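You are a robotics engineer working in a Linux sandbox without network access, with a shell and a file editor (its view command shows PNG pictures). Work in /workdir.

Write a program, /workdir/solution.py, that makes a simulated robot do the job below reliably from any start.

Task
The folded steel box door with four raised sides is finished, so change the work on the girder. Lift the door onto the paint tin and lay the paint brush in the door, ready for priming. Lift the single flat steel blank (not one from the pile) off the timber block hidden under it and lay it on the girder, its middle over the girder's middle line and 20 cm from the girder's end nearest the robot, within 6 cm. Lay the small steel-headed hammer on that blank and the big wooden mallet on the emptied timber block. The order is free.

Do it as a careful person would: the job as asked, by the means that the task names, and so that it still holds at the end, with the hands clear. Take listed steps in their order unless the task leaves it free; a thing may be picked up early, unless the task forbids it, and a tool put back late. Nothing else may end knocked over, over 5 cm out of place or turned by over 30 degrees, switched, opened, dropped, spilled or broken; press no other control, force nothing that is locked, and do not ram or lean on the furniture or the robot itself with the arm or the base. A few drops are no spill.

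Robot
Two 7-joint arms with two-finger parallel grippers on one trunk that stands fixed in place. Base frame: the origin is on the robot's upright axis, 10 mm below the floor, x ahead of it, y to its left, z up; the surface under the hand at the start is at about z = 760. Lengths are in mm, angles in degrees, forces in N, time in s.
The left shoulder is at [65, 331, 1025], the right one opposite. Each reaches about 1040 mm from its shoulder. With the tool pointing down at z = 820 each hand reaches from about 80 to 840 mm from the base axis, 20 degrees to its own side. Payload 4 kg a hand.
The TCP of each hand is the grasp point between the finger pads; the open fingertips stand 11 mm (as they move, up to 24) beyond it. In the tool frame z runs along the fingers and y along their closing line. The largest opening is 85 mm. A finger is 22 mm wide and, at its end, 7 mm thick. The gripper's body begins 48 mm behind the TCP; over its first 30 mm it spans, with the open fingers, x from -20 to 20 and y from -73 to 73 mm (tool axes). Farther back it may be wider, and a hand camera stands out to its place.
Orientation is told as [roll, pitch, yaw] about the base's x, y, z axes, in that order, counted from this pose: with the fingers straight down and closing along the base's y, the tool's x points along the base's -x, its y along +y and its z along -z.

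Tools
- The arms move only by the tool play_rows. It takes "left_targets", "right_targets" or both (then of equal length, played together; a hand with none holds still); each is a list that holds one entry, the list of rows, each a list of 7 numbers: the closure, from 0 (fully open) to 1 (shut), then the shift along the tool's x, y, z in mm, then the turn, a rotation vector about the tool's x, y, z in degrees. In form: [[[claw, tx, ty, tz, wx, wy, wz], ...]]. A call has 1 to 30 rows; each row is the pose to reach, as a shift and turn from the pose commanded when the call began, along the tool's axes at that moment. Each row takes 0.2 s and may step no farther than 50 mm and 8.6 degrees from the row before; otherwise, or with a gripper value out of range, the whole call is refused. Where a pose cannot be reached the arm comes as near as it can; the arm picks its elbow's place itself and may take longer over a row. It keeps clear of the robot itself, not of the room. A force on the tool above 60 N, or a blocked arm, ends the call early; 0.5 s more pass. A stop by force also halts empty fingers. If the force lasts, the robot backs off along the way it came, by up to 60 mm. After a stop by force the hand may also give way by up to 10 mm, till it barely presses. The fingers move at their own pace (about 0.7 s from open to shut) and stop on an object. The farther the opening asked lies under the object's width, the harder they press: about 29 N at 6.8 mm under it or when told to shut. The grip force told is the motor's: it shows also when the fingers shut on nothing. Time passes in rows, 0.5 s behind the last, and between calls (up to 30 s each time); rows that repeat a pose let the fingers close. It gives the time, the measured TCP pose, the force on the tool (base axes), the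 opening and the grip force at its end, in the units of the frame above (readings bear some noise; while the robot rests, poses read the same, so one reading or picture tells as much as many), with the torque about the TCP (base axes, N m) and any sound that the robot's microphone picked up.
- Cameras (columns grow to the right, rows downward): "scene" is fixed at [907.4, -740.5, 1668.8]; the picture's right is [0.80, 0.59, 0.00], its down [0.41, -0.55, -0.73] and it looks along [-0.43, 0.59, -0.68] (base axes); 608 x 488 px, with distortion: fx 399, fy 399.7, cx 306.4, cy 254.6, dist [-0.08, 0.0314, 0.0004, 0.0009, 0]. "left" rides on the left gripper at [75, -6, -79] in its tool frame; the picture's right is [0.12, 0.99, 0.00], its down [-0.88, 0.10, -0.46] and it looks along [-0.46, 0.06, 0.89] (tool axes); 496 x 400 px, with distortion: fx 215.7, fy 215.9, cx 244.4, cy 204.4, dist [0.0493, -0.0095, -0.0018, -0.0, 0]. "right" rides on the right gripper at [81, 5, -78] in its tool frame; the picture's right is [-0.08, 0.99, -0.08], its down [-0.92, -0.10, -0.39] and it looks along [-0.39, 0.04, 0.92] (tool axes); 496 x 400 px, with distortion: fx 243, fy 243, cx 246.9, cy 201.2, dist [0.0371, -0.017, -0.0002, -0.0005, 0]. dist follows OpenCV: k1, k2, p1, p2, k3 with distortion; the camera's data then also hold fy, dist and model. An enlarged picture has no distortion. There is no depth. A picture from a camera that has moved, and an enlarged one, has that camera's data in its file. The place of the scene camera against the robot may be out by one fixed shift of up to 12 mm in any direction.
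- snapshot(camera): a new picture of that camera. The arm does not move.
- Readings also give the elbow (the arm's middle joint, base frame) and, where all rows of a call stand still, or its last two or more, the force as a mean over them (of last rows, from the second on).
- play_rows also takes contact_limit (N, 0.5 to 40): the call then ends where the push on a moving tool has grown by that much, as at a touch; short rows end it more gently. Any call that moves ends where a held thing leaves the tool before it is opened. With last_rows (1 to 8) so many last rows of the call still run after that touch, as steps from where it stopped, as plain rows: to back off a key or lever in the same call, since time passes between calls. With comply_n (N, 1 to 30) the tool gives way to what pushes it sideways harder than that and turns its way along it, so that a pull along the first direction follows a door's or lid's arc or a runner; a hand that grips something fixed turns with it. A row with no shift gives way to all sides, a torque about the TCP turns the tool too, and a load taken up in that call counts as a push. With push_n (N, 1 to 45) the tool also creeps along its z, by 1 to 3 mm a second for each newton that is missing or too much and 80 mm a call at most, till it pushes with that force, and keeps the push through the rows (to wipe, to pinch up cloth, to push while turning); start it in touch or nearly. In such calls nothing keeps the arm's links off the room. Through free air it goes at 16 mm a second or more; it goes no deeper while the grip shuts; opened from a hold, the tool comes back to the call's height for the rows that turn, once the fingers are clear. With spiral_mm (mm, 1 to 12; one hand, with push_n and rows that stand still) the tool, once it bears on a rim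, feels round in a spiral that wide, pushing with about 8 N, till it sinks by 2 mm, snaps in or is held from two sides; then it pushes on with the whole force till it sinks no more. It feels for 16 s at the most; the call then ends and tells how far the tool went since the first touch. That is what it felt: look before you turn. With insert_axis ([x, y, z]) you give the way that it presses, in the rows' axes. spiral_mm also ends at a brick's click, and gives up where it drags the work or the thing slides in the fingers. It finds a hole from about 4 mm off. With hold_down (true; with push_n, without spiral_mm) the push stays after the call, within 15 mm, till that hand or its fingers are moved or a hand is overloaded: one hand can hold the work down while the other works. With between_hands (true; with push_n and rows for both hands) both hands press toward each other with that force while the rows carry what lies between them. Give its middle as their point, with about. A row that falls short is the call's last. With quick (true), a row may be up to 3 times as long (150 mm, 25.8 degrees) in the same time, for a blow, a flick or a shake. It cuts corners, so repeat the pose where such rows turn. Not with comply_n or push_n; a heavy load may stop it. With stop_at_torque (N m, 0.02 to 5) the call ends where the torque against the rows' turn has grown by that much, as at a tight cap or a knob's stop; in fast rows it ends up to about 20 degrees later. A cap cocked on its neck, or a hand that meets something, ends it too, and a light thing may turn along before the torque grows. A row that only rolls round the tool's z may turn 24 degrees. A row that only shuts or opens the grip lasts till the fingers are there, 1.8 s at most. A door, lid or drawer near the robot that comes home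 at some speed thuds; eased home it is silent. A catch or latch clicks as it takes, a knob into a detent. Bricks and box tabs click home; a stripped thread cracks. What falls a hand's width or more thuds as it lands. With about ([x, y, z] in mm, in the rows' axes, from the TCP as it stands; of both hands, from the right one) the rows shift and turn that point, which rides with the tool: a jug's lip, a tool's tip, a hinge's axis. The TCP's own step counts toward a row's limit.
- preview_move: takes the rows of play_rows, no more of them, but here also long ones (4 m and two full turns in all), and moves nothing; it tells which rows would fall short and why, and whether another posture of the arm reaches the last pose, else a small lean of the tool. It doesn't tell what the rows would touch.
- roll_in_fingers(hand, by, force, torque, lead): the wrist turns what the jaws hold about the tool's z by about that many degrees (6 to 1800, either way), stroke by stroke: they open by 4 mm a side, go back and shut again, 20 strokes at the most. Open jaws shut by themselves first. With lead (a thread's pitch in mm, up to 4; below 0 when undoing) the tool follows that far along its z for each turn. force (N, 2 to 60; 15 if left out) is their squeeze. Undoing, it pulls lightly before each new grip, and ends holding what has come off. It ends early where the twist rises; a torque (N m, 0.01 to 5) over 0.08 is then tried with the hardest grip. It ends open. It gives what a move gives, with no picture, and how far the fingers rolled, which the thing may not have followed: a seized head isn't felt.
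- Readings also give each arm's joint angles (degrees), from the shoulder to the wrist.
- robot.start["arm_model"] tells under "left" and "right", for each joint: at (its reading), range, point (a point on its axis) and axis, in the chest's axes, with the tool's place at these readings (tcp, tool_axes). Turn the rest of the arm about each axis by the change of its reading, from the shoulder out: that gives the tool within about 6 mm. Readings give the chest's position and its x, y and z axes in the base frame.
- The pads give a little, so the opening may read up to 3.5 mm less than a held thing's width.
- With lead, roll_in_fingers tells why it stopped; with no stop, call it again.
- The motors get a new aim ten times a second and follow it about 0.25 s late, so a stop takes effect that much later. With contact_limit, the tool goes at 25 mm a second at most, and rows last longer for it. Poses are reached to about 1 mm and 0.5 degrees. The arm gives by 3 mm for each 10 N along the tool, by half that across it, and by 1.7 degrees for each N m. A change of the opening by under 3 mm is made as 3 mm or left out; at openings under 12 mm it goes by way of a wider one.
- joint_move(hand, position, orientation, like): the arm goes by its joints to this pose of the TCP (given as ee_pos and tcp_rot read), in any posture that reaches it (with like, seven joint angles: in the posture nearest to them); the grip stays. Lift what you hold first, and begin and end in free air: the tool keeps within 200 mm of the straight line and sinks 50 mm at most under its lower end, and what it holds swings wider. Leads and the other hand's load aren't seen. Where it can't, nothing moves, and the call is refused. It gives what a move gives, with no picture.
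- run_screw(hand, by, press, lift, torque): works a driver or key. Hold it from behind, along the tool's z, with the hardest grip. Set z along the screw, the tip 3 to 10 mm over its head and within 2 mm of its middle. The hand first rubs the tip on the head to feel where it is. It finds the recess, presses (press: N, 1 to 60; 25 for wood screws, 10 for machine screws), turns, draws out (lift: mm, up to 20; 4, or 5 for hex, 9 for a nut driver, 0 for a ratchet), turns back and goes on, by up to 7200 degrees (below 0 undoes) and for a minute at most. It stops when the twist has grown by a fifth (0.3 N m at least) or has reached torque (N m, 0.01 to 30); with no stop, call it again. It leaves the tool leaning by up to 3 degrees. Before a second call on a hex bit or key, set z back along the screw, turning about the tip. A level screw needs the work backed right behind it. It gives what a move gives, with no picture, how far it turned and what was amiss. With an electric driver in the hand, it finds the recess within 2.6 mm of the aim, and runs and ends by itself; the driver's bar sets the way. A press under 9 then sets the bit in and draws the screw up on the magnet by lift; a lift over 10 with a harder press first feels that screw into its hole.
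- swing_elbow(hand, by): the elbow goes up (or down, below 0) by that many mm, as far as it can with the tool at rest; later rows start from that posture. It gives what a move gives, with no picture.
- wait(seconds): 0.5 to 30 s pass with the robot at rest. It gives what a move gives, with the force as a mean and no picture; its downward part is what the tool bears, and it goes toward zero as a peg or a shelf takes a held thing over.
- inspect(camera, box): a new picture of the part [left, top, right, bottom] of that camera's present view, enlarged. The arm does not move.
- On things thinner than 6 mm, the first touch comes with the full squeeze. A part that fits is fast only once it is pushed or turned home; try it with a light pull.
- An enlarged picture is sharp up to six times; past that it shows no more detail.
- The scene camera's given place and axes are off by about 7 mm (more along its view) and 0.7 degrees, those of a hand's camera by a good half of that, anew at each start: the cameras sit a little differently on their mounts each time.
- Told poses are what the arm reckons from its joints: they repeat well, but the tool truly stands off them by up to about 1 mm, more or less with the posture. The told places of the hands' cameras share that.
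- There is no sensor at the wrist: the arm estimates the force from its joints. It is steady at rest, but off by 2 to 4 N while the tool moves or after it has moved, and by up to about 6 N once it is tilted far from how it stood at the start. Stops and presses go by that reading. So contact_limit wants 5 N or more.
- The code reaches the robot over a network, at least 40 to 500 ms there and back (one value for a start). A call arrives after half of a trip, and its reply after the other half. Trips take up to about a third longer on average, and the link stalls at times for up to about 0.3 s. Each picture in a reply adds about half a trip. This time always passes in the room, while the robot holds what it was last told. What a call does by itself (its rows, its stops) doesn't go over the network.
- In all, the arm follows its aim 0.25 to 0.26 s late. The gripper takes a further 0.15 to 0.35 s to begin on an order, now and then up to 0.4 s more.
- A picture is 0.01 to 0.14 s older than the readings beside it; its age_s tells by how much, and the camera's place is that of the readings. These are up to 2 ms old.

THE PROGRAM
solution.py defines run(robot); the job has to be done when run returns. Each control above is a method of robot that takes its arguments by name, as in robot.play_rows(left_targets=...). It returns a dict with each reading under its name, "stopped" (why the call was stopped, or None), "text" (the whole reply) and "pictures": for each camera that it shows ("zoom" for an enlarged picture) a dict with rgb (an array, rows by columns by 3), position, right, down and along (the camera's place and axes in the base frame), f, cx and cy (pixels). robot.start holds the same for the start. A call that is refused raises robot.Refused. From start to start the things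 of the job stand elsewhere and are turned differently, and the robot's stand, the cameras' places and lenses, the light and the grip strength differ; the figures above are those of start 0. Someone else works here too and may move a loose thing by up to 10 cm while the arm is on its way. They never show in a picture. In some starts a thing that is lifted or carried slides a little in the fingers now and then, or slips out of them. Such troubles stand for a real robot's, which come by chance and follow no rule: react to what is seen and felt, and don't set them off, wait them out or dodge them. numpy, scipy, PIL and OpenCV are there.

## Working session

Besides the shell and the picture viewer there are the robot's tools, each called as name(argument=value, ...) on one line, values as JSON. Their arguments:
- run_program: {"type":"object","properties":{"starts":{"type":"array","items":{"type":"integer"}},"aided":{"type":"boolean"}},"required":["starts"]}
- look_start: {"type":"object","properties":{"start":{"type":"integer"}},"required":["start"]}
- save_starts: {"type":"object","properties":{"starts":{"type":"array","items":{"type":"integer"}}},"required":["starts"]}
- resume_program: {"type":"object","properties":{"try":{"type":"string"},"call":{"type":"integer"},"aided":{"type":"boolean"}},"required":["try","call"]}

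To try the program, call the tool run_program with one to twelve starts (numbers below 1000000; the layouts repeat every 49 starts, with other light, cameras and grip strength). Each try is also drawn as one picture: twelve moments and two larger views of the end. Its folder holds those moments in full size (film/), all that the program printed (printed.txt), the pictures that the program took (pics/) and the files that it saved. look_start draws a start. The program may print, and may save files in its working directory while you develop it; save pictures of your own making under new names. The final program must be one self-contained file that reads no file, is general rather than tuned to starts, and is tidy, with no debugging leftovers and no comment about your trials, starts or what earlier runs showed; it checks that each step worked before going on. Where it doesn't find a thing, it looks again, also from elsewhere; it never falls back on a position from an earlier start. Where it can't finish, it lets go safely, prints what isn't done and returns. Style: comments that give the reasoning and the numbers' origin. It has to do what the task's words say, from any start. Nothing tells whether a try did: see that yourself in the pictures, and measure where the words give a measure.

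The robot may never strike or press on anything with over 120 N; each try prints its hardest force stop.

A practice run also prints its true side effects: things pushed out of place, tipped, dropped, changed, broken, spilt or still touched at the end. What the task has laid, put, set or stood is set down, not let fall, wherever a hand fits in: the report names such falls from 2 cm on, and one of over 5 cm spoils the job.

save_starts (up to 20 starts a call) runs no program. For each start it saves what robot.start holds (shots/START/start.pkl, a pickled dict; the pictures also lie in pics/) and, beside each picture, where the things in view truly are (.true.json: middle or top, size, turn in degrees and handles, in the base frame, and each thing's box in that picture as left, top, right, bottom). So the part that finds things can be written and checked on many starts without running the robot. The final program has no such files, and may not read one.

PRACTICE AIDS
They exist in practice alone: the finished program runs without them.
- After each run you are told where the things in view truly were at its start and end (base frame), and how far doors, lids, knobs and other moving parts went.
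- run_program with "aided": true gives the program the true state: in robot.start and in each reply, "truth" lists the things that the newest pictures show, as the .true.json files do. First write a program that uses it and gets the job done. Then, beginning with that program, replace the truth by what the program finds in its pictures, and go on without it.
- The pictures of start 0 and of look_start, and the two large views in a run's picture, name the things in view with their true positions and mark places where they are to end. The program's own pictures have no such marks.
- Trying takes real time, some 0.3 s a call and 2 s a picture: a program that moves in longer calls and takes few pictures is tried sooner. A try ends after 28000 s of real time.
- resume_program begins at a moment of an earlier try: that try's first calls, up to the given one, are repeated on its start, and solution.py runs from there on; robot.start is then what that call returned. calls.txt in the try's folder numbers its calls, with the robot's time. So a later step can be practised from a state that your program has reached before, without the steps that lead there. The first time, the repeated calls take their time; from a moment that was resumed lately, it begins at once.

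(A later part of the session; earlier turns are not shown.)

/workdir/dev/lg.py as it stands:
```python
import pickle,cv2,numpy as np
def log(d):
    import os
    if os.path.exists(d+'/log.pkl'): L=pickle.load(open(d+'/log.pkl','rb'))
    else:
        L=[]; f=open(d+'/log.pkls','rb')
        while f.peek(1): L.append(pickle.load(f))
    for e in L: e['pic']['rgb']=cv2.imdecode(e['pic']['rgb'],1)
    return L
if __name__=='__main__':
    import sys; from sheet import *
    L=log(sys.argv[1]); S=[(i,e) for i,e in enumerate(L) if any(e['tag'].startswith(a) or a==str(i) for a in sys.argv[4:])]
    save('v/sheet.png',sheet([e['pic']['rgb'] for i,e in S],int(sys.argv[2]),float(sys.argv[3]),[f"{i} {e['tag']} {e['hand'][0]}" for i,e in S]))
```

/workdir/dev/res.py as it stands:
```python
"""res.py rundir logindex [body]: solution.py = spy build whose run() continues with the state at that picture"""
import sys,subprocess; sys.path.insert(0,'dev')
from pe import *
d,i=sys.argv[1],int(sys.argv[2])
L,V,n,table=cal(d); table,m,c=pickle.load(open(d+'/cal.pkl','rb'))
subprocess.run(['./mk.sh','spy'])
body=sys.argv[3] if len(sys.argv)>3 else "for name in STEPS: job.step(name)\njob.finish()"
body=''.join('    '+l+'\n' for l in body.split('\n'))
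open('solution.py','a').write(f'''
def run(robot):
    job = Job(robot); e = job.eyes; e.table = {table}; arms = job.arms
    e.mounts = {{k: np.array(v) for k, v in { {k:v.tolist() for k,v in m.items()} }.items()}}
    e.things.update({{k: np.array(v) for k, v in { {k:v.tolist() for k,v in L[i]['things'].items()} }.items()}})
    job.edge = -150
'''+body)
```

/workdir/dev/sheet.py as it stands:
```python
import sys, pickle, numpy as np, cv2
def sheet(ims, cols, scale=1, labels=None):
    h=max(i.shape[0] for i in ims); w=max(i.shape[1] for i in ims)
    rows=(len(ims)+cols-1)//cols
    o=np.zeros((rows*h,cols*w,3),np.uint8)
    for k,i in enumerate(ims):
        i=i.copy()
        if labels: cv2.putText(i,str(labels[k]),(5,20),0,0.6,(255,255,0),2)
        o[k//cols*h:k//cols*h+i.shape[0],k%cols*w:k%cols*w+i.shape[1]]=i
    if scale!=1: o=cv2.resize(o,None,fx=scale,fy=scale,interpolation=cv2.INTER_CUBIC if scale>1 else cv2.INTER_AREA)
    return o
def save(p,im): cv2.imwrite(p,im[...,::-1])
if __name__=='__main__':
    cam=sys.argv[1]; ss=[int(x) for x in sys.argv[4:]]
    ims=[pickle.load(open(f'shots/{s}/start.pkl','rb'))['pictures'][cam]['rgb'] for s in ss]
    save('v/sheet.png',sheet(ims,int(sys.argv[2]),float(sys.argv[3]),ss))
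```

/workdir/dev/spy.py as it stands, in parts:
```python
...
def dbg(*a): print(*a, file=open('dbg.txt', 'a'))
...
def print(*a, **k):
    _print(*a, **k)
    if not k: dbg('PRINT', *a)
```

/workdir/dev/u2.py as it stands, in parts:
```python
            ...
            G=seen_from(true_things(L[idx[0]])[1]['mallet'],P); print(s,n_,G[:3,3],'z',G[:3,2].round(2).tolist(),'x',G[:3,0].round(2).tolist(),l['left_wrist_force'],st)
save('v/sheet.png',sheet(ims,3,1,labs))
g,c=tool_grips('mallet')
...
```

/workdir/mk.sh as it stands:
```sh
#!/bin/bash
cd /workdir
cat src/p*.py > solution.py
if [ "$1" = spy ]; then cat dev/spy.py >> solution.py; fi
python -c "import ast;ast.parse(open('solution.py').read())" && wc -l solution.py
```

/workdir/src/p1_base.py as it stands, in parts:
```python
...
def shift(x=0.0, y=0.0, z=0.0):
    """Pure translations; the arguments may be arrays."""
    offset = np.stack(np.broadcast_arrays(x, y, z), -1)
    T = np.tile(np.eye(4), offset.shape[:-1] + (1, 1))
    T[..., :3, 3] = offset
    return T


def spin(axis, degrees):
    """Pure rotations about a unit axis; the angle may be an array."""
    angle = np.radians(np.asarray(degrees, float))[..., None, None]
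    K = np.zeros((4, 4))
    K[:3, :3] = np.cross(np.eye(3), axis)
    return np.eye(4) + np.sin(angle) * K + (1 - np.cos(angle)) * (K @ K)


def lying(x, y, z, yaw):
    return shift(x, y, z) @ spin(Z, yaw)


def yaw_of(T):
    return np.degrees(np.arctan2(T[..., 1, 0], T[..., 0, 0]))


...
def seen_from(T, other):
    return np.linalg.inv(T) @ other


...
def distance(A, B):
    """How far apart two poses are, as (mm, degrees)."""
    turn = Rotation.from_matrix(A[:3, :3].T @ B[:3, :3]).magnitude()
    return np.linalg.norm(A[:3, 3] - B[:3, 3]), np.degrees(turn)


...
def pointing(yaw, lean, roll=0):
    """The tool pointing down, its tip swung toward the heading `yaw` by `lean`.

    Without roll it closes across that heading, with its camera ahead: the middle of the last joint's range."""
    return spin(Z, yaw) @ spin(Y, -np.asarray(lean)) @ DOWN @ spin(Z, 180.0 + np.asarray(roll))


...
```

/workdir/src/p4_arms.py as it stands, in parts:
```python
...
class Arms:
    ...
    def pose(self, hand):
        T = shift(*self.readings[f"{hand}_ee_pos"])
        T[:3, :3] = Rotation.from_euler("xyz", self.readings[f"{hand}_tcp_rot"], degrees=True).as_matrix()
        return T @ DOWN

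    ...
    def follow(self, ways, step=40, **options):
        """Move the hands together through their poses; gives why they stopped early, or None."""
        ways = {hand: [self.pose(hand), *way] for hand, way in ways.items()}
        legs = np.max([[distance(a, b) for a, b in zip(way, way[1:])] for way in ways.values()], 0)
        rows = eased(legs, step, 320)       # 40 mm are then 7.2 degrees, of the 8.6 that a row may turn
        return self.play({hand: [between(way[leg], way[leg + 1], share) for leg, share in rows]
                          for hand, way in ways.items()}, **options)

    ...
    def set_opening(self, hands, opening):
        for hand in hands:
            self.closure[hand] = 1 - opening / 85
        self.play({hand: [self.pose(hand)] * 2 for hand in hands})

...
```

```bash
cd /workdir && grep "^W" runs/022*/dbg.txt | sed 's/array//g' | cut -c1-130 | paste - - | head -60; grep -v "^W" runs/022*/dbg.txt | head -8 | cut -c1-140
```

```text
W down [-0.1  0.1 -8.3] [-0.7, -0.8, 3.2]	W fast 2 (([475., 469.]), 5.0, 9) (([475., 469.]), 5.0, 9) 0
W down [ 0.1 -1.   9.2] [-0.5, -2.2, -5.2]	W slow 4 (([470., 469.]), 4.0, 10) (([470., 469.]), 4.0, 10) 0
W down [ 0.1 -1.1 11.4] [-1.1, -1.2, -3.7]	W fast 6 (([470., 468.]), 5.0, 10) (([470., 468.]), 5.0, 10) 0
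W down [-0.1 -0.9 11.8] [-1.7, -0.4, -2.3]	W slow 8 (([470., 469.]), 4.0, 10) (([470., 469.]), 4.0, 10) 0
W down [ 0.1 -0.6 11.2] [-0.5, -0.9, -4.8]	W fast 8 (([472., 469.]), 5.0, 10) (([476., 467.]), 5.0, 9) 4
W creep 10 (([479., 467.]), 6.0, 9) (([483., 465.]), 7.0, 9) 4	W steadied 10 (([488., 469.]), 5.0, 9) (([492., 467.]), 6.0, 8) 4
W creep 12 (([495., 466.]), 7.0, 8) (([499., 465.]), 7.0, 8) 4	W steadied 12 (([501., 472.]), 4.0, 8) (([501., 472.]), 4.0, 8) 0
W down [-0.3 -0.8  8.2] [-3.4, -1.9, -2.7]	W slow 12 (([470., 468.]), 5.0, 10) (([470., 468.]), 5.0, 10) 0
W down [ 0.  -0.8 11.2] [-1.4, -0.1, -1.7]	W fast 12 (([472., 468.]), 5.0, 9) (([477., 466.]), 6.0, 9) 5
W creep 14 (([479., 466.]), 6.0, 9) (([484., 464.]), 7.0, 9) 5	W steadied 14 (([488., 469.]), 5.0, 9) (([493., 468.]), 6.0, 8) 5
W creep 16 (([495., 467.]), 6.0, 8) (([500., 466.]), 7.0, 8) 5	W steadied 16 (([502., 471.]), 5.0, 8) (([502., 471.]), 5.0, 8) 0
W down [-0.5 -0.9  7.7] [-1.6, -0.6, -4.7]	W slow 16 (([470., 468.]), 5.0, 10) (([470., 468.]), 5.0, 10) 0
W down [-0.8 -0.7 11.4] [-1.7, -1.3, -2.5]	W fast 16 (([469., 469.]), 4.0, 10) (([470., 469.]), 5.0, 10) 1
W down [ 0.  -1.4 10.8] [-0.6, -1.5, -4.6]	W slow 16 (([474., 467.]), 6.0, 9) (([479., 466.]), 6.0, 9) 5
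W creep 18 (([481., 465.]), 7.0, 9) (([486., 464.]), 8.0, 9) 5	W steadied 18 (([488., 471.]), 4.0, 9) (([488., 471.]), 4.0, 9) 0
W down [-1.  -0.4  8.9] [-1.5, 0.0, -3.5]	W fast 18 (([470., 469.]), 5.0, 10) (([470., 469.]), 5.0, 10) 0
W down [-0.9 -0.6 10.6] [-0.5, -1.1, -3.2]	W slow 18 (([470., 469.]), 5.0, 10) (([470., 469.]), 5.0, 10) 0
W down [-0.2 -0.6 11.2] [-0.5, -1.7, -3.7]	W fast 18 (([472., 468.]), 5.0, 9) (([476., 467.]), 6.0, 9) 4
W creep 20 (([479., 466.]), 6.0, 9) (([483., 465.]), 7.0, 9) 4	W steadied 20 (([488., 469.]), 5.0, 9) (([492., 468.]), 6.0, 8) 4
W creep 22 (([495., 467.]), 6.0, 8) (([500., 466.]), 7.0, 8) 5	W steadied 22 (([502., 472.]), 4.0, 8) (([502., 472.]), 4.0, 8) 0
W down [-0.2  0.2  7.8] [-1.1, -0.3, -4.5]	W slow 22 (([474., 468.]), 5.0, 9) (([479., 466.]), 6.0, 9) 5
W creep 24 (([481., 466.]), 6.0, 9) (([486., 464.]), 7.0, 9) 5	W steadied 24 (([488., 471.]), 4.0, 9) (([488., 471.]), 4.0, 9) 0
W down [-0.8 -0.5  8.9] [-3.0, -1.1, -2.0]	W fast 24 (([471., 468.]), 5.0, 10) (([476., 467.]), 6.0, 9) 5
W creep 26 (([478., 466.]), 6.0, 9) (([483., 464.]), 7.0, 9) 5	W steadied 26 (([485., 471.]), 4.0, 9) (([485., 471.]), 4.0, 9) 0
W down [-0.2 -0.8 11. ] [1.0, -0.6, -3.1]	W slow 26 (([470., 469.]), 4.0, 10) (([470., 469.]), 4.0, 10) 0
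W down [-0.9 -0.4 11.6] [-1.2, -1.4, -4.0]	W fast 26 (([470., 468.]), 5.0, 10) (([470., 468.]), 5.0, 10) 0
W down [-0.3  0.1 10.5] [0.0, -1.3, -2.9]	W slow 26 (([470., 469.]), 4.0, 10) (([470., 469.]), 4.0, 10) 0
W down [-0.2 -0.6 10.7] [-0.8, -0.8, -2.7]	W fast 26 (([470., 468.]), 5.0, 10) (([470., 468.]), 5.0, 10) 0
W down [ 0.2 -0.6 11.7] [-1.3, -0.9, -3.1]	W slow 26 (([476., 468.]), 5.0, 9) (([480., 466.]), 6.0, 9) 4
W creep 28 (([483., 465.]), 7.0, 9) (([487., 464.]), 7.0, 9) 4	W steadied 28 (([492., 470.]), 5.0, 8) (([496., 468.]), 6.0, 8) 4
W creep 30 (([499., 467.]), 6.0, 8) (([504., 466.]), 7.0, 8) 5	W steadied 30 (([508., 470.]), 5.0, 8) (([512., 469.]), 6.0, 8) 4
W creep 32 (([515., 468.]), 7.0, 7) (([519., 466.]), 7.0, 7) 4	W steadied 32 (([521., 473.]), 5.0, 7) (([521., 473.]), 5.0, 7) 0
W down [ 0.  -0.8  7.1] [0.0, -0.3, -4.8]	W fast 32 (([471., 468.]), 5.0, 10) (([476., 467.]), 6.0, 9) 5
W creep 34 (([478., 466.]), 6.0, 9) (([483., 465.]), 7.0, 9) 5	W steadied 34 (([487., 469.]), 5.0, 9) (([491., 468.]), 6.0, 8) 4
W creep 36 (([494., 467.]), 6.0, 8) (([499., 466.]), 7.0, 8) 5	W steadied 36 (([501., 472.]), 4.0, 8) (([501., 472.]), 4.0, 8) 0
W down [ 0.  -0.3  7.7] [-1.0, -0.6, -3.4]	W slow 36 (([470., 469.]), 5.0, 10) (([470., 469.]), 5.0, 10) 0
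W down [-0.2 -0.9 10.8] [-1.1, -1.2, -2.8]	W fast 36 (([470., 468.]), 5.0, 10) (([470., 468.]), 5.0, 10) 0
W down [-0.7  0.1 11.1] [-2.9, -0.4, -3.2]	W slow 36 (([474., 468.]), 5.0, 9) (([478., 467.]), 6.0, 9) 4
W creep 38 (([480., 466.]), 6.0, 9) (([485., 465.]), 7.0, 9) 5	W steadied 38 (([487., 471.]), 4.0, 9) (([487., 471.]), 4.0, 9) 0
   c0 t=646 l p=[527, 473, 947] F=[-1, -1, 3] w=26.9 g=0 stopped in row 25 (left hand): the force on the tool changed by as muc
   c7 t=665 l p=[527, 472, 965] F=[0, -2, -5] w=26.2 g=32 stopped in row 16 (left hand): the force on the tool changed by as muc
   truth moved wooden mallet [475.0, 469.0, 944.0] [470.0, 469.0, 944.0] 4.0 10
   c14 t=690 l p=[527, 472, 967] F=[-1, -1, -4] w=26.2 g=32 stopped in row 14 (left hand): the force on the tool changed by as muc
   c21 t=711 l p=[527, 472, 967] F=[-2, 0, -2] w=26.2 g=32 stopped in row 13 (left hand): the force on the tool changed by as muc
   c28 t=735 l p=[527, 472, 967] F=[0, -1, -5] w=26.2 g=32 stopped in row 14 (left hand): the force on the tool changed by as muc
   truth moved wooden mallet [470.0, 469.0, 944.0] [477.0, 467.0, 945.0] 6.0 9
   truth moved wooden mallet [477.0, 467.0, 945.0] [484.0, 465.0, 945.0] 7.0 9
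```

```bash
cd /workdir && export OMP_NUM_THREADS=1 && cat > dev/body_creep.txt <<'E'
def pos(s):
    r = robot.wait(seconds=s); m = [x for x in r['truth'] if x['name'] == 'wooden mallet'][0]
    return lying(*m['centre'][:2], 922, m['yaw']) @ shift(125 * np.cos(np.radians(m['tilt']))), m['tilt']
robot.snapshot(camera='left')
B = lying(543, 476, 922, 4); h = ['left']
def tcp(H, tilt): return H @ shift(z=42) @ spin(Y, -tilt) @ shift(-66, 0, 3) @ spin(Y, tilt) @ pointing(0, 36, 180)
arms.set_opening(h, 70)
for x, y, yaw in CONFIGS:
    res = []
    for i in range(N):
        arms.follow({'left': [tcp(*pos(0.5))]}, 5)
        arms.set_opening(h, 12)
        tilt = np.degrees(np.arcsin(28 / (115 + x)))
        P = tcp(B @ lying(x, y, 0, yaw), tilt)
        arms.follow({'left': [shift(z=25) @ arms.pose('left'), shift(z=25) @ P, shift(z=14) @ P]}, 10)
        arms.follow({'left': [shift(z=-18) @ P]}, 1.7, contact_limit=10)
        arms.set_opening(h, 50)
        a, _ = pos(0.5); b, t = pos(1.5)
        res.append(int(distance(a, b)[0] + .5))
    D = seen_from(B, b); dbg('W', (x, y, yaw), res, D[:2, 3], round(yaw_of(D)), t)
arms.set_opening(h, 70)
E
python dev/res.py runs/018_start109 47 "CONFIGS=[(20,0,0),(0,0,0),(-20,0,0),(80,0,0),(50,0,12),(50,0,-12)]; N=10
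$(cat dev/body_creep.txt)"
```

```text
1767 solution.py
```

resume_program(try="018_start109", call=202, aided=true)

```text
start 109: the program ran to its end; ended at 1642 s after 483 calls; force stops 0; side effects: none; picture: runs/023_start109/film.png
truly, at the start (base frame, mm): folded box door middle [669.0, 104.0, 922.0], turned -86.0 degrees; paint tin middle [732.0, -347.0, 824.0], turned -165.0 degrees; paint brush middle [340.0, 37.0, 753.0], turned -61.0 degrees; sheet metal blank middle [543.0, 476.0, 922.0], turned -86.0 degrees; steel girder middle [1302.0, 152.0, 833.0], turned -86.0 degrees; ball-pein hammer middle [394.0, -349.0, 756.0], turned 46.0 degrees; wooden mallet middle [320.0, 369.0, 776.0], turned -86.0 degrees; timber block middle [543.0, 476.0, 833.0], turned -86.0 degrees; lock end flange of the seventh blank middle [352.0, 463.0, 922.0], turned to 0.0 degrees (shut 0.0, open 90.0); lock end hem of the seventh blank middle [322.0, 461.0, 922.0], turned to 0.0 degrees (shut 0.0, open 90.0); lock end hem of the folded box door middle [501.0, 93.0, 963.0], turned to 172.0 degrees (shut 0.0, open 90.0); right side hem of the seventh blank middle [556.0, 286.0, 922.0], turned to 0.0 degrees (shut 0.0, open 90.0); right side flange of the seventh blank middle [554.0, 315.0, 922.0], turned to 0.0 degrees (shut 0.0, open 90.0); lock end flange of the folded box door middle [500.0, 93.0, 945.0], turned to 90.0 degrees (shut 0.0, open 90.0); left side hem of the folded box door middle [659.0, 242.0, 963.0], turned to 172.0 degrees (shut 0.0, open 90.0); left side flange of the folded box door middle [659.0, 243.0, 945.0], turned to 90.0 degrees (shut 0.0, open 90.0)
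truly, at the end (base frame, mm): folded box door middle [733.0, -348.0, 903.0], turned -86.0 degrees; paint tin middle [732.0, -347.0, 824.0], turned -165.0 degrees; paint brush middle [733.0, -349.0, 912.0], turned -57.0 degrees; sheet metal blank middle [708.0, 115.0, 922.0], turned -112.0 degrees; steel girder middle [1302.0, 152.0, 833.0], turned -86.0 degrees; ball-pein hammer middle [631.0, 115.0, 934.0], turned -146.0 degrees; wooden mallet middle [474.0, 497.0, 945.0], turned -8.0 degrees; timber block middle [543.0, 476.0, 833.0], turned -86.0 degrees; lock end hem of the seventh blank middle [503.0, 196.0, 922.0], turned to -0.0 degrees (shut 0.0, open 90.0); lock end flange of the seventh blank middle [530.0, 185.0, 922.0], turned to -0.0 degrees (shut 0.0, open 90.0); left side hem of the seventh blank middle [778.0, 292.0, 922.0], turned to -0.0 degrees (shut 0.0, open 90.0); left side flange of the seventh blank middle [768.0, 265.0, 922.0], turned to 0.0 degrees (shut 0.0, open 90.0); lock end hem of the folded box door middle [565.0, -358.0, 944.0], turned to 172.0 degrees (shut 0.0, open 90.0); lock end flange of the folded box door middle [564.0, -358.0, 926.0], turned to 90.0 degrees (shut 0.0, open 90.0); lock end hem of the fifth blank middle [751.0, 747.0, 750.0], turned to 0.0 degrees (shut 0.0, open 90.0); lock end hem of the sixth blank middle [832.0, 671.0, 751.0], turned to 0.0 degrees (shut 0.0, open 90.0)
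truly, parts that move: lock end flange of the seventh blank turns from 0 (shut) to 90 (open) degrees: 0 at the start, 0 to 0 on the way, -0 at the end; lock end hem of the seventh blank turns from 0 (shut) to 90 (open) degrees: 0 at the start, 0 to 0 on the way, -0 at the end; lock end hem of the folded box door turns from 0 (shut) to 90 (open) degrees: 172 at the start, 172 to 172 on the way, 172 at the end; right side hem of the seventh blank turns from 0 (shut) to 90 (open) degrees: 0 at the start, 0 to 0 on the way, 0 at the end; right side flange of the seventh blank turns from 0 (shut) to 90 (open) degrees: 0 at the start, 0 to 0 on the way, 0 at the end; lock end flange of the folded box door turns from 0 (shut) to 90 (open) degrees: 90 at the start, 90 to 90 on the way, 90 at the end; left side hem of the folded box door turns from 0 (shut) to 90 (open) degrees: 172 at the start, 172 to 172 on the way, 172 at the end; left side flange of the folded box door turns from 0 (shut) to 90 (open) degrees: 90 at the start, 90 to 90 on the way, 90 at the end
```

```bash
cd /workdir && grep "^W" runs/023*/dbg.txt
```

```text
W (20, 0, 0) [0, 0, 0, 0, 0, 0, 0, 0, 0, 0] [20.   0.1] 0 12
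W (0, 0, 0) [0, 0, 0, 0, 0, 0, 0, 0, 0, 0] [-0.  -0.5] 0 14
W (-20, 0, 0) [0, 0, 0, 0, 0, 0, 0, 0, 0, 0] [-19.8   0.7] 0 17
W (80, 0, 0) [3, 0, 0, 2, 3, 3, 0, 2, 3, 3] [85.4 -1.2] 1 8
W (50, 0, 12) [0, 0, 0, 0, 0, 0, 0, 0, 0, 0] [51.8  0.4] 12 9
W (50, 0, -12) [3, 0, 0, 3, 3, 3, 3, 3, 3, 0] [53.4  0.1] -12 9
```

```bash
cd /workdir && export OMP_NUM_THREADS=1 && python dev/res.py runs/018_start109 47 "CONFIGS=[(25,0,-8),(25,0,8),(25,5,-3),(25,-5,-3),(25,5,3),(25,-5,3),(32,0,0),(32,0,-8),(40,0,0),(18,0,-8),(10,0,-8)]; N=6
$(cat dev/body_creep.txt)"
```

```text
1767 solution.py
```

resume_program(try="018_start109", call=202, aided=true)

```text
start 109: the program ran to its end; ended at 1775 s after 531 calls; force stops 0; side effects: none; picture: runs/024_start109/film.png
truly, at the start (base frame, mm): folded box door middle [669.0, 104.0, 922.0], turned -86.0 degrees; paint tin middle [732.0, -347.0, 824.0], turned -165.0 degrees; paint brush middle [340.0, 37.0, 753.0], turned -61.0 degrees; sheet metal blank middle [543.0, 476.0, 922.0], turned -86.0 degrees; steel girder middle [1302.0, 152.0, 833.0], turned -86.0 degrees; ball-pein hammer middle [394.0, -349.0, 756.0], turned 46.0 degrees; wooden mallet middle [320.0, 369.0, 776.0], turned -86.0 degrees; timber block middle [543.0, 476.0, 833.0], turned -86.0 degrees; lock end flange of the seventh blank middle [352.0, 463.0, 922.0], turned to 0.0 degrees (shut 0.0, open 90.0); lock end hem of the seventh blank middle [322.0, 461.0, 922.0], turned to 0.0 degrees (shut 0.0, open 90.0); lock end hem of the folded box door middle [501.0, 93.0, 963.0], turned to 172.0 degrees (shut 0.0, open 90.0); right side hem of the seventh blank middle [556.0, 286.0, 922.0], turned to 0.0 degrees (shut 0.0, open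 90.0); right side flange of the seventh blank middle [554.0, 315.0, 922.0], turned to 0.0 degrees (shut 0.0, open 90.0); lock end flange of the folded box door middle [500.0, 93.0, 945.0], turned to 90.0 degrees (shut 0.0, open 90.0); left side hem of the folded box door middle [659.0, 242.0, 963.0], turned to 172.0 degrees (shut 0.0, open 90.0); left side flange of the folded box door middle [659.0, 243.0, 945.0], turned to 90.0 degrees (shut 0.0, open 90.0)
truly, at the end (base frame, mm): folded box door middle [733.0, -348.0, 903.0], turned -86.0 degrees; paint tin middle [732.0, -347.0, 824.0], turned -165.0 degrees; paint brush middle [733.0, -349.0, 912.0], turned -57.0 degrees; sheet metal blank middle [708.0, 115.0, 922.0], turned -112.0 degrees; steel girder middle [1302.0, 152.0, 833.0], turned -86.0 degrees; ball-pein hammer middle [631.0, 115.0, 934.0], turned -146.0 degrees; wooden mallet middle [431.0, 485.0, 937.0], turned -4.0 degrees; timber block middle [543.0, 476.0, 833.0], turned -86.0 degrees; lock end hem of the seventh blank middle [503.0, 196.0, 922.0], turned to -0.0 degrees (shut 0.0, open 90.0); lock end flange of the seventh blank middle [530.0, 185.0, 922.0], turned to -0.0 degrees (shut 0.0, open 90.0); left side hem of the seventh blank middle [778.0, 292.0, 922.0], turned to -0.0 degrees (shut 0.0, open 90.0); lock end hem of the folded box door middle [565.0, -358.0, 944.0], turned to 172.0 degrees (shut 0.0, open 90.0); left side flange of the seventh blank middle [768.0, 265.0, 922.0], turned to 0.0 degrees (shut 0.0, open 90.0); lock end flange of the folded box door middle [564.0, -358.0, 926.0], turned to 90.0 degrees (shut 0.0, open 90.0); lock end hem of the fifth blank middle [751.0, 747.0, 750.0], turned to 0.0 degrees (shut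 0.0, open 90.0); lock end hem of the sixth blank middle [832.0, 671.0, 751.0], turned to 0.0 degrees (shut 0.0, open 90.0)
truly, parts that move: lock end flange of the seventh blank turns from 0 (shut) to 90 (open) degrees: 0 at the start, 0 to 0 on the way, -0 at the end; lock end hem of the seventh blank turns from 0 (shut) to 90 (open) degrees: 0 at the start, 0 to 0 on the way, -0 at the end; lock end hem of the folded box door turns from 0 (shut) to 90 (open) degrees: 172 at the start, 172 to 172 on the way, 172 at the end; right side hem of the seventh blank turns from 0 (shut) to 90 (open) degrees: 0 at the start, 0 to 0 on the way, 0 at the end; right side flange of the seventh blank turns from 0 (shut) to 90 (open) degrees: 0 at the start, 0 to 0 on the way, 0 at the end; lock end flange of the folded box door turns from 0 (shut) to 90 (open) degrees: 90 at the start, 90 to 90 on the way, 90 at the end; left side hem of the folded box door turns from 0 (shut) to 90 (open) degrees: 172 at the start, 172 to 172 on the way, 172 at the end; left side flange of the folded box door turns from 0 (shut) to 90 (open) degrees: 90 at the start, 90 to 90 on the way, 90 at the end
```

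```bash
cd /workdir && grep "^W" runs/024*/dbg.txt; sed -n 1,95p src/p3c_match.py
```

```text
W (25, 0, -8) [0, 0, 0, 0, 0, 0] [25.4 -0.3] -8 11
W (25, 0, 8) [0, 0, 0, 0, 0, 0] [25.1  0.8] 8 11
W (25, 5, -3) [0, 0, 0, 0, 0, 0] [25.9  2.2] -4 11
W (25, -5, -3) [3, 3, 0, 0, 3, 3] [33.5 -1.9] -1 11
W (25, 5, 3) [4, 3, 0, 2, 3, 2] [32.5  2.4] 1 11
W (25, -5, 3) [0, 0, 0, 0, 0, 0] [27.4 -1.8] 4 11
W (32, 0, 0) [0, 0, 0, 0, 0, 0] [31.4 -0.6] 0 11
W (32, 0, -8) [0, 0, 0, 4, 3, 0] [34.9 -0. ] -8 10
W (40, 0, 0) [0, 0, 0, 0, 0, 0] [40.9 -0.3] 0 10
W (18, 0, -8) [0, 0, 0, 0, 0, 0] [18.   0.2] -8 12
W (10, 0, -8) [0, 0, 0, 0, 0, 0] [ 9.5 -0.2] -8 13


# ---------------------------------------------------------------- finding things by their outlines
# Points along a thing's edges, in its own frame. With a radius, the point lies on the axis of something round and
# the edge is its silhouette. An edge shows where one of its two faces is turned to the camera. Outlines run
# anticlockwise; `shade` weighs edge_field's three vectors. Each part has to be seen for itself.
Edges = namedtuple("Edges", "point tangent radius faces shade part")
ANY, WOOD, DARK = (1, 0, 0), (0.35, 0.65, 0), (0.6, 0, 0.4)


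def edges_along(corners, spacing, radius=0, faces=(Z, Z), shade=ANY, part=0):
    corners = np.array(corners, float)
    gone = np.r_[0, np.cumsum(np.linalg.norm(np.diff(corners, axis=0), axis=-1))]
    count = max(round(gone[-1] / spacing), 1)
    at = (np.arange(count) + 0.5) * gone[-1] / count
    behind, point, ahead = (np.transpose([np.interp(at + d, gone, values) for values in corners.T]) for d in (-1, 0, 1))
    return Edges(point, (ahead - behind) / 2, np.interp(at, gone, radius + 0 * gone), np.tile(faces, (count, 1, 1)),
                 np.tile(shade, (count, 1)), np.full(count, part))


def ring_edges(frame, radius, spacing, **options):
    """The rim of a cylinder's end, which faces along the frame's z."""
    count = round(2 * np.pi * radius / spacing)
    return [edges_along(carried(T, [(radius, -2, 0), (radius, 2, 0)]), spacing, faces=(T[:3, 0], T[:3, 2]), **options)
            for T in frame @ spin(Z, np.arange(count) * 360 / count)]


def box_edges(half, height, spacing):
    """The top's outline and the foot's. Long sides and ends are parts, since each fixes one direction."""
    corners, edges = rectangle(half), []
    for i, out in enumerate((Y, -X, -Y, X)):
        side = corners[[i, (i + 1) % 4]]
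        edges += [edges_along(np.c_[side, [height] * 2], spacing, part=i % 2),
                  edges_along(np.c_[side, [0, 0]], 3 * spacing, faces=(out, out), part=i % 2)]
    return edges


def rod_edges(axis, radius, spacing, **options):
    return [edges_along(np.array(axis)[::way], spacing, np.broadcast_to(radius, len(axis))[::way], **options) for way in (1, -1)]


def edges_of(name):
    if name == "door":
        edges = box_edges(DOOR, RIM, 12)
    elif name == "block":
        edges = box_edges(BLOCK, TRESTLE, 8)
    elif name == "blank":
        outline = np.c_[blank_outline(), np.ones(20)]
        edges = [edges_along([a, b], 12, part=int(a[1] != b[1])) for a, b in zip(outline, np.roll(outline, -1, 0))]
    elif name == "girder":
        y = GIRDER_WIDTH / 2
        edges = [edges_along([(0, s * y, TRESTLE), (400, s * y, TRESTLE)], 12) for s in (1, -1)]
        edges += [edges_along([(0, y, TRESTLE), (0, -y, TRESTLE)], 4, part=1),
                  edges_along([(0, y, 0), (0, -y, 0)], 8, faces=(-X, -X), part=1)]
    elif name == "tin":       # the lid's rim, its inner ring, the foot and the sides
        edges = ring_edges(shift(z=TIN_HEIGHT), TIN_RADIUS, 8) + ring_edges(shift(z=TIN_HEIGHT - 2), 52, 16)
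        edges += ring_edges(spin(X, 180), TIN_RADIUS, 16) + rod_edges([0 * Z, TIN_HEIGHT * Z], TIN_RADIUS, 16)
    elif name == "brush":     # the handle, its end at the ferrule, the bristles and the ferrule's sides
        handle = np.roll(tool_outline(name)[::-1], 10, 0)[2:-2]
        edges = [edges_along(handle, 6, shade=WOOD), edges_along([(15, -24, 16), (15, 24, 16)], 6, shade=WOOD),
                 edges_along([(53, -25, 12), (109, -25, 10), (109, 25, 10), (53, 25, 12), (53, -25, 12)], 6, shade=DARK, part=1)]
        edges += [edges_along([(15, y, 10), (53, y, 10)], 6, part=1) for y in (25, -25)]
    else:
        x, radius, z = np.array(TOOLS[name.split()[-1]].half_widths, float)[:6 if name == "hammer" else 5].T
        edges = rod_edges(np.c_[x, 0 * x, z], radius, 9, shade=WOOD)
        if name == "hammer":  # its head is faint on a dark table, so the handle's two ends count as a third part
            edges += [edges_along([(x[0], 9, z[0]), (x[0], -9, z[0])], 2, shade=WOOD, part=2)]
            edges += [edges_along([(115, -6, 18), (115, 6, 18)], 2, faces=(Z - X, Z - X), shade=WOOD, part=2)]
            edges += rod_edges([(85, 0, 12), (110, 0, 13)], (9, 8.5), 5, shade=WOOD, part=2)
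            for s in (1, -1):
                edges += rod_edges([(125.5, s * y, 13) for y in (11, 19, 28, 39)], (11, 7.5, 10.5, 10.5), 4, shade=DARK, part=1)
                edges += [edges_along([(125.5 + s * x, s * 42.5, 13) for x in (6, -6)], 3, shade=DARK, part=1)]
        else:
            edges += rod_edges([(MALLET_HEAD, y, 42) for y in (-62, 0, 62)], (41.5, 39.5, 41.5), 8, shade=WOOD, part=1)
            for end in (90, -90):
                edges += ring_edges(shift(MALLET_HEAD, 0, 42) @ spin(X, end) @ shift(z=72), 35, 12, part=1)
    edges = Edges(*map(np.concatenate, zip(*edges)))
    if name == "laid mallet":       # wood on wood, with the handle dipping
        edges = edges._replace(point=carried(MALLET_DIP, edges.point), shade=0 * edges.shade + ANY)
    return edges


# For each thing: the height of its main outline, and after what turn it looks the same again.
LOOKS = {"door": (RIM, 180), "blank": (1, 180), "girder": (TRESTLE, 360), "block": (TRESTLE, 180), "tin": (TIN_HEIGHT, 1),
         "brush": (10, 360), "hammer": (12, 360), "mallet": (36, 360), "laid mallet": (30, 360)}
EDGES = {name: edges_of(name) for name in LOOKS}


def unit(vectors):
    return vectors / (np.linalg.norm(vectors, axis=-1, keepdims=True) + 1e-9)


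def expected_field(outward, shade):
    """What edge_field gives at edges with these outward directions, scaled such that their product is 1."""
    x, y = outward.T
```

```bash
cd /workdir && export OMP_NUM_THREADS=1 && sed -n 1,75p src/p3b_pictures.py; cat > dev/u5.py <<'E'
import sys; sys.path.insert(0,'dev')
from pe import *
L=log('runs/022_start109'); ims=[]
for i in range(0,20,2):
    a,b=(cv2.GaussianBlur(L[i+k]['pic']['rgb'].astype(np.float32),(0,0),2).mean(-1) for k in (0,1))
    d=np.abs(a/a.mean()-b/b.mean()); print(L[i]['tag'],a.mean().round(1),b.mean().round(1),np.percentile(d,[50,90,98,99.5]).round(3).tolist())
    if i in (0,8): ims+=[L[i]['pic']['rgb'],L[i+1]['pic']['rgb'],np.clip(d*2000,0,255).astype(np.uint8)[...,None].repeat(3,-1)]
save('v/sheet.png',sheet(ims,3,.8,['']*6))
E
python dev/u5.py
```

```text
# ---------------------------------------------------------------- pictures
FAINT = 0.035              # change a pixel that the table's grain and the cameras' noise seldom pass


def blurred(image, sigma):
    return cv2.GaussianBlur(image, (0, 0), sigma)


def nudge(six):
    """A small change of pose: a shift in mm and a rotation vector in degrees."""
    T = shift(*six[:3])
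    T[:3, :3] = Rotation.from_rotvec(six[3:], degrees=True).as_matrix()
    return T


def edge_field(image):
    """Three vectors for each pixel: its edge at twice the angle, so that light-to-dark and dark-to-light count alike
    (bright steel mirrors both); the way in which the colour grows cooler; and the way in which it grows lighter.

    All are set against the contrast round about, so that any clean edge gives about 1."""
    smooth = blurred(image, 0.7)
    gx, gy = (cv2.Scharr(smooth, -1, *order, scale=1 / 32) for order in ((1, 0), (0, 1)))
    about = 2 * blurred(gx * gx + gy * gy, 3) + FAINT ** 2
    doubled = np.dstack([(gx * gx - gy * gy).sum(-1), 2 * (gx * gy).sum(-1)]) / about.sum(-1, keepdims=True)
    lighter, warmer = (np.dstack([gx[..., i], gy[..., i]]) / np.sqrt(about[..., i, None]) for i in (0, 1))
    return np.dstack([doubled, -warmer, lighter])


def corners_of(solid, above):
    """Points whose convex hull is the part of the solid above this height."""
    turn = np.radians(np.arange(15, 360, 30))
    ring = np.c_[np.cos(turn), np.sin(turn)]
    ring = np.sign(ring) * solid.half + ring * (solid.radius + 3)
    low = max(solid.low, above - solid.frame[2, 3])
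    return carried(solid.frame, [(x, y, z) for x, y in ring for z in (low, solid.high)])


class View:
    """A hand camera's picture without its distortion, as brightness and warmth of colour.

    These are logarithms, so that their steps at an edge depend neither on the light nor on a colour cast."""

    def __init__(self, picture, hand, tool, opening):
        self.hand = hand
        self.told = shift(*picture["position"])
        self.told[:3, :3] = Rotation.from_matrix(np.transpose([picture[k] for k in ("right", "down", "along")])).as_matrix()
        self.camera = self.told
        self.K = np.array([[picture["f"], 0, picture["cx"]], [0, picture.get("fy", picture["f"]), picture["cy"]], [0, 0, 1]])
        rgb = np.asarray(picture["rgb"], np.float32)
        maps = cv2.initUndistortRectifyMap(self.K, np.array(picture.get("dist", np.zeros(5))), None, self.K,
                                           rgb.shape[1::-1], cv2.CV_32FC1)
        # 20 grey levels are added so that the grain of dark parts is not blown up.
        r, g, b = np.moveaxis(cv2.remap(np.log(rgb + 20), *maps, cv2.INTER_CUBIC, borderMode=cv2.BORDER_REPLICATE), -1, 0)
        self.image = np.dstack([(r + g + b) / 3, 2.5 * (r - g) + 0.5 * (g - b)])
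        self.edges = edge_field(self.image)
        self.free = cv2.remap(np.ones(rgb.shape[:2], np.uint8), *maps, cv2.INTER_NEAREST)
        self.free = cv2.erode(self.free, np.ones((5, 5), np.uint8), borderValue=0)
        half, tip = opening / 2, finger_tip(opening) + 4
        finger = [(x, half + y, tip + z) for x in (-14, 14) for y, z in ((-4, 0), (11, 0), (-4, -48), (24, -48))]
        link = [(x, y, z) for x in (-22, 22) for y, z in ((half, tip - 40), (half + 34, tip - 50), (-5, -55), (78, -80))]
        for part, side in itertools.product((finger, link), (1, -1)):
            self.cover(self.free, carried(tool, np.array(part) * [1, side, 1]))

    def pixels(self, points):
        """Where points (..., 3) appear. Those behind the camera end up far outside the picture."""
        local = (points - self.camera[:3, 3]) @ self.camera[:3, :3]
        return local[..., :2] / np.maximum(local[..., 2:], 0.5) * np.diag(self.K)[:2] + self.K[:2, 2]

    def cover(self, mask, points):
        """Strike the convex hull of these points off the mask."""
        if ((points - self.camera[:3, 3]) @ self.camera[:3, 2]).max() > 0:
            cv2.fillConvexPoly(mask, cv2.convexHull(np.clip(self.pixels(points), -3e4, 3e4).round().astype(np.int32)), 0)

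fast 80.2 93.6 [0.01, 0.024, 0.033, 0.041]
slow 108.5 118.6 [0.006, 0.015, 0.021, 0.027]
fast 124.1 121.5 [0.006, 0.016, 0.026, 0.039]
slow 124.1 119.2 [0.005, 0.013, 0.019, 0.025]
creep 129.7 128.7 [0.019, 0.138, 0.351, 0.444]
creep 139.8 133.6 [0.018, 0.138, 0.331, 0.437]
creep 125.5 130.6 [0.02, 0.137, 0.346, 0.441]
creep 128.1 122.6 [0.017, 0.141, 0.334, 0.436]
creep 121.9 120.3 [0.017, 0.135, 0.325, 0.448]
creep 122.4 125.9 [0.019, 0.139, 0.347, 0.441]
```

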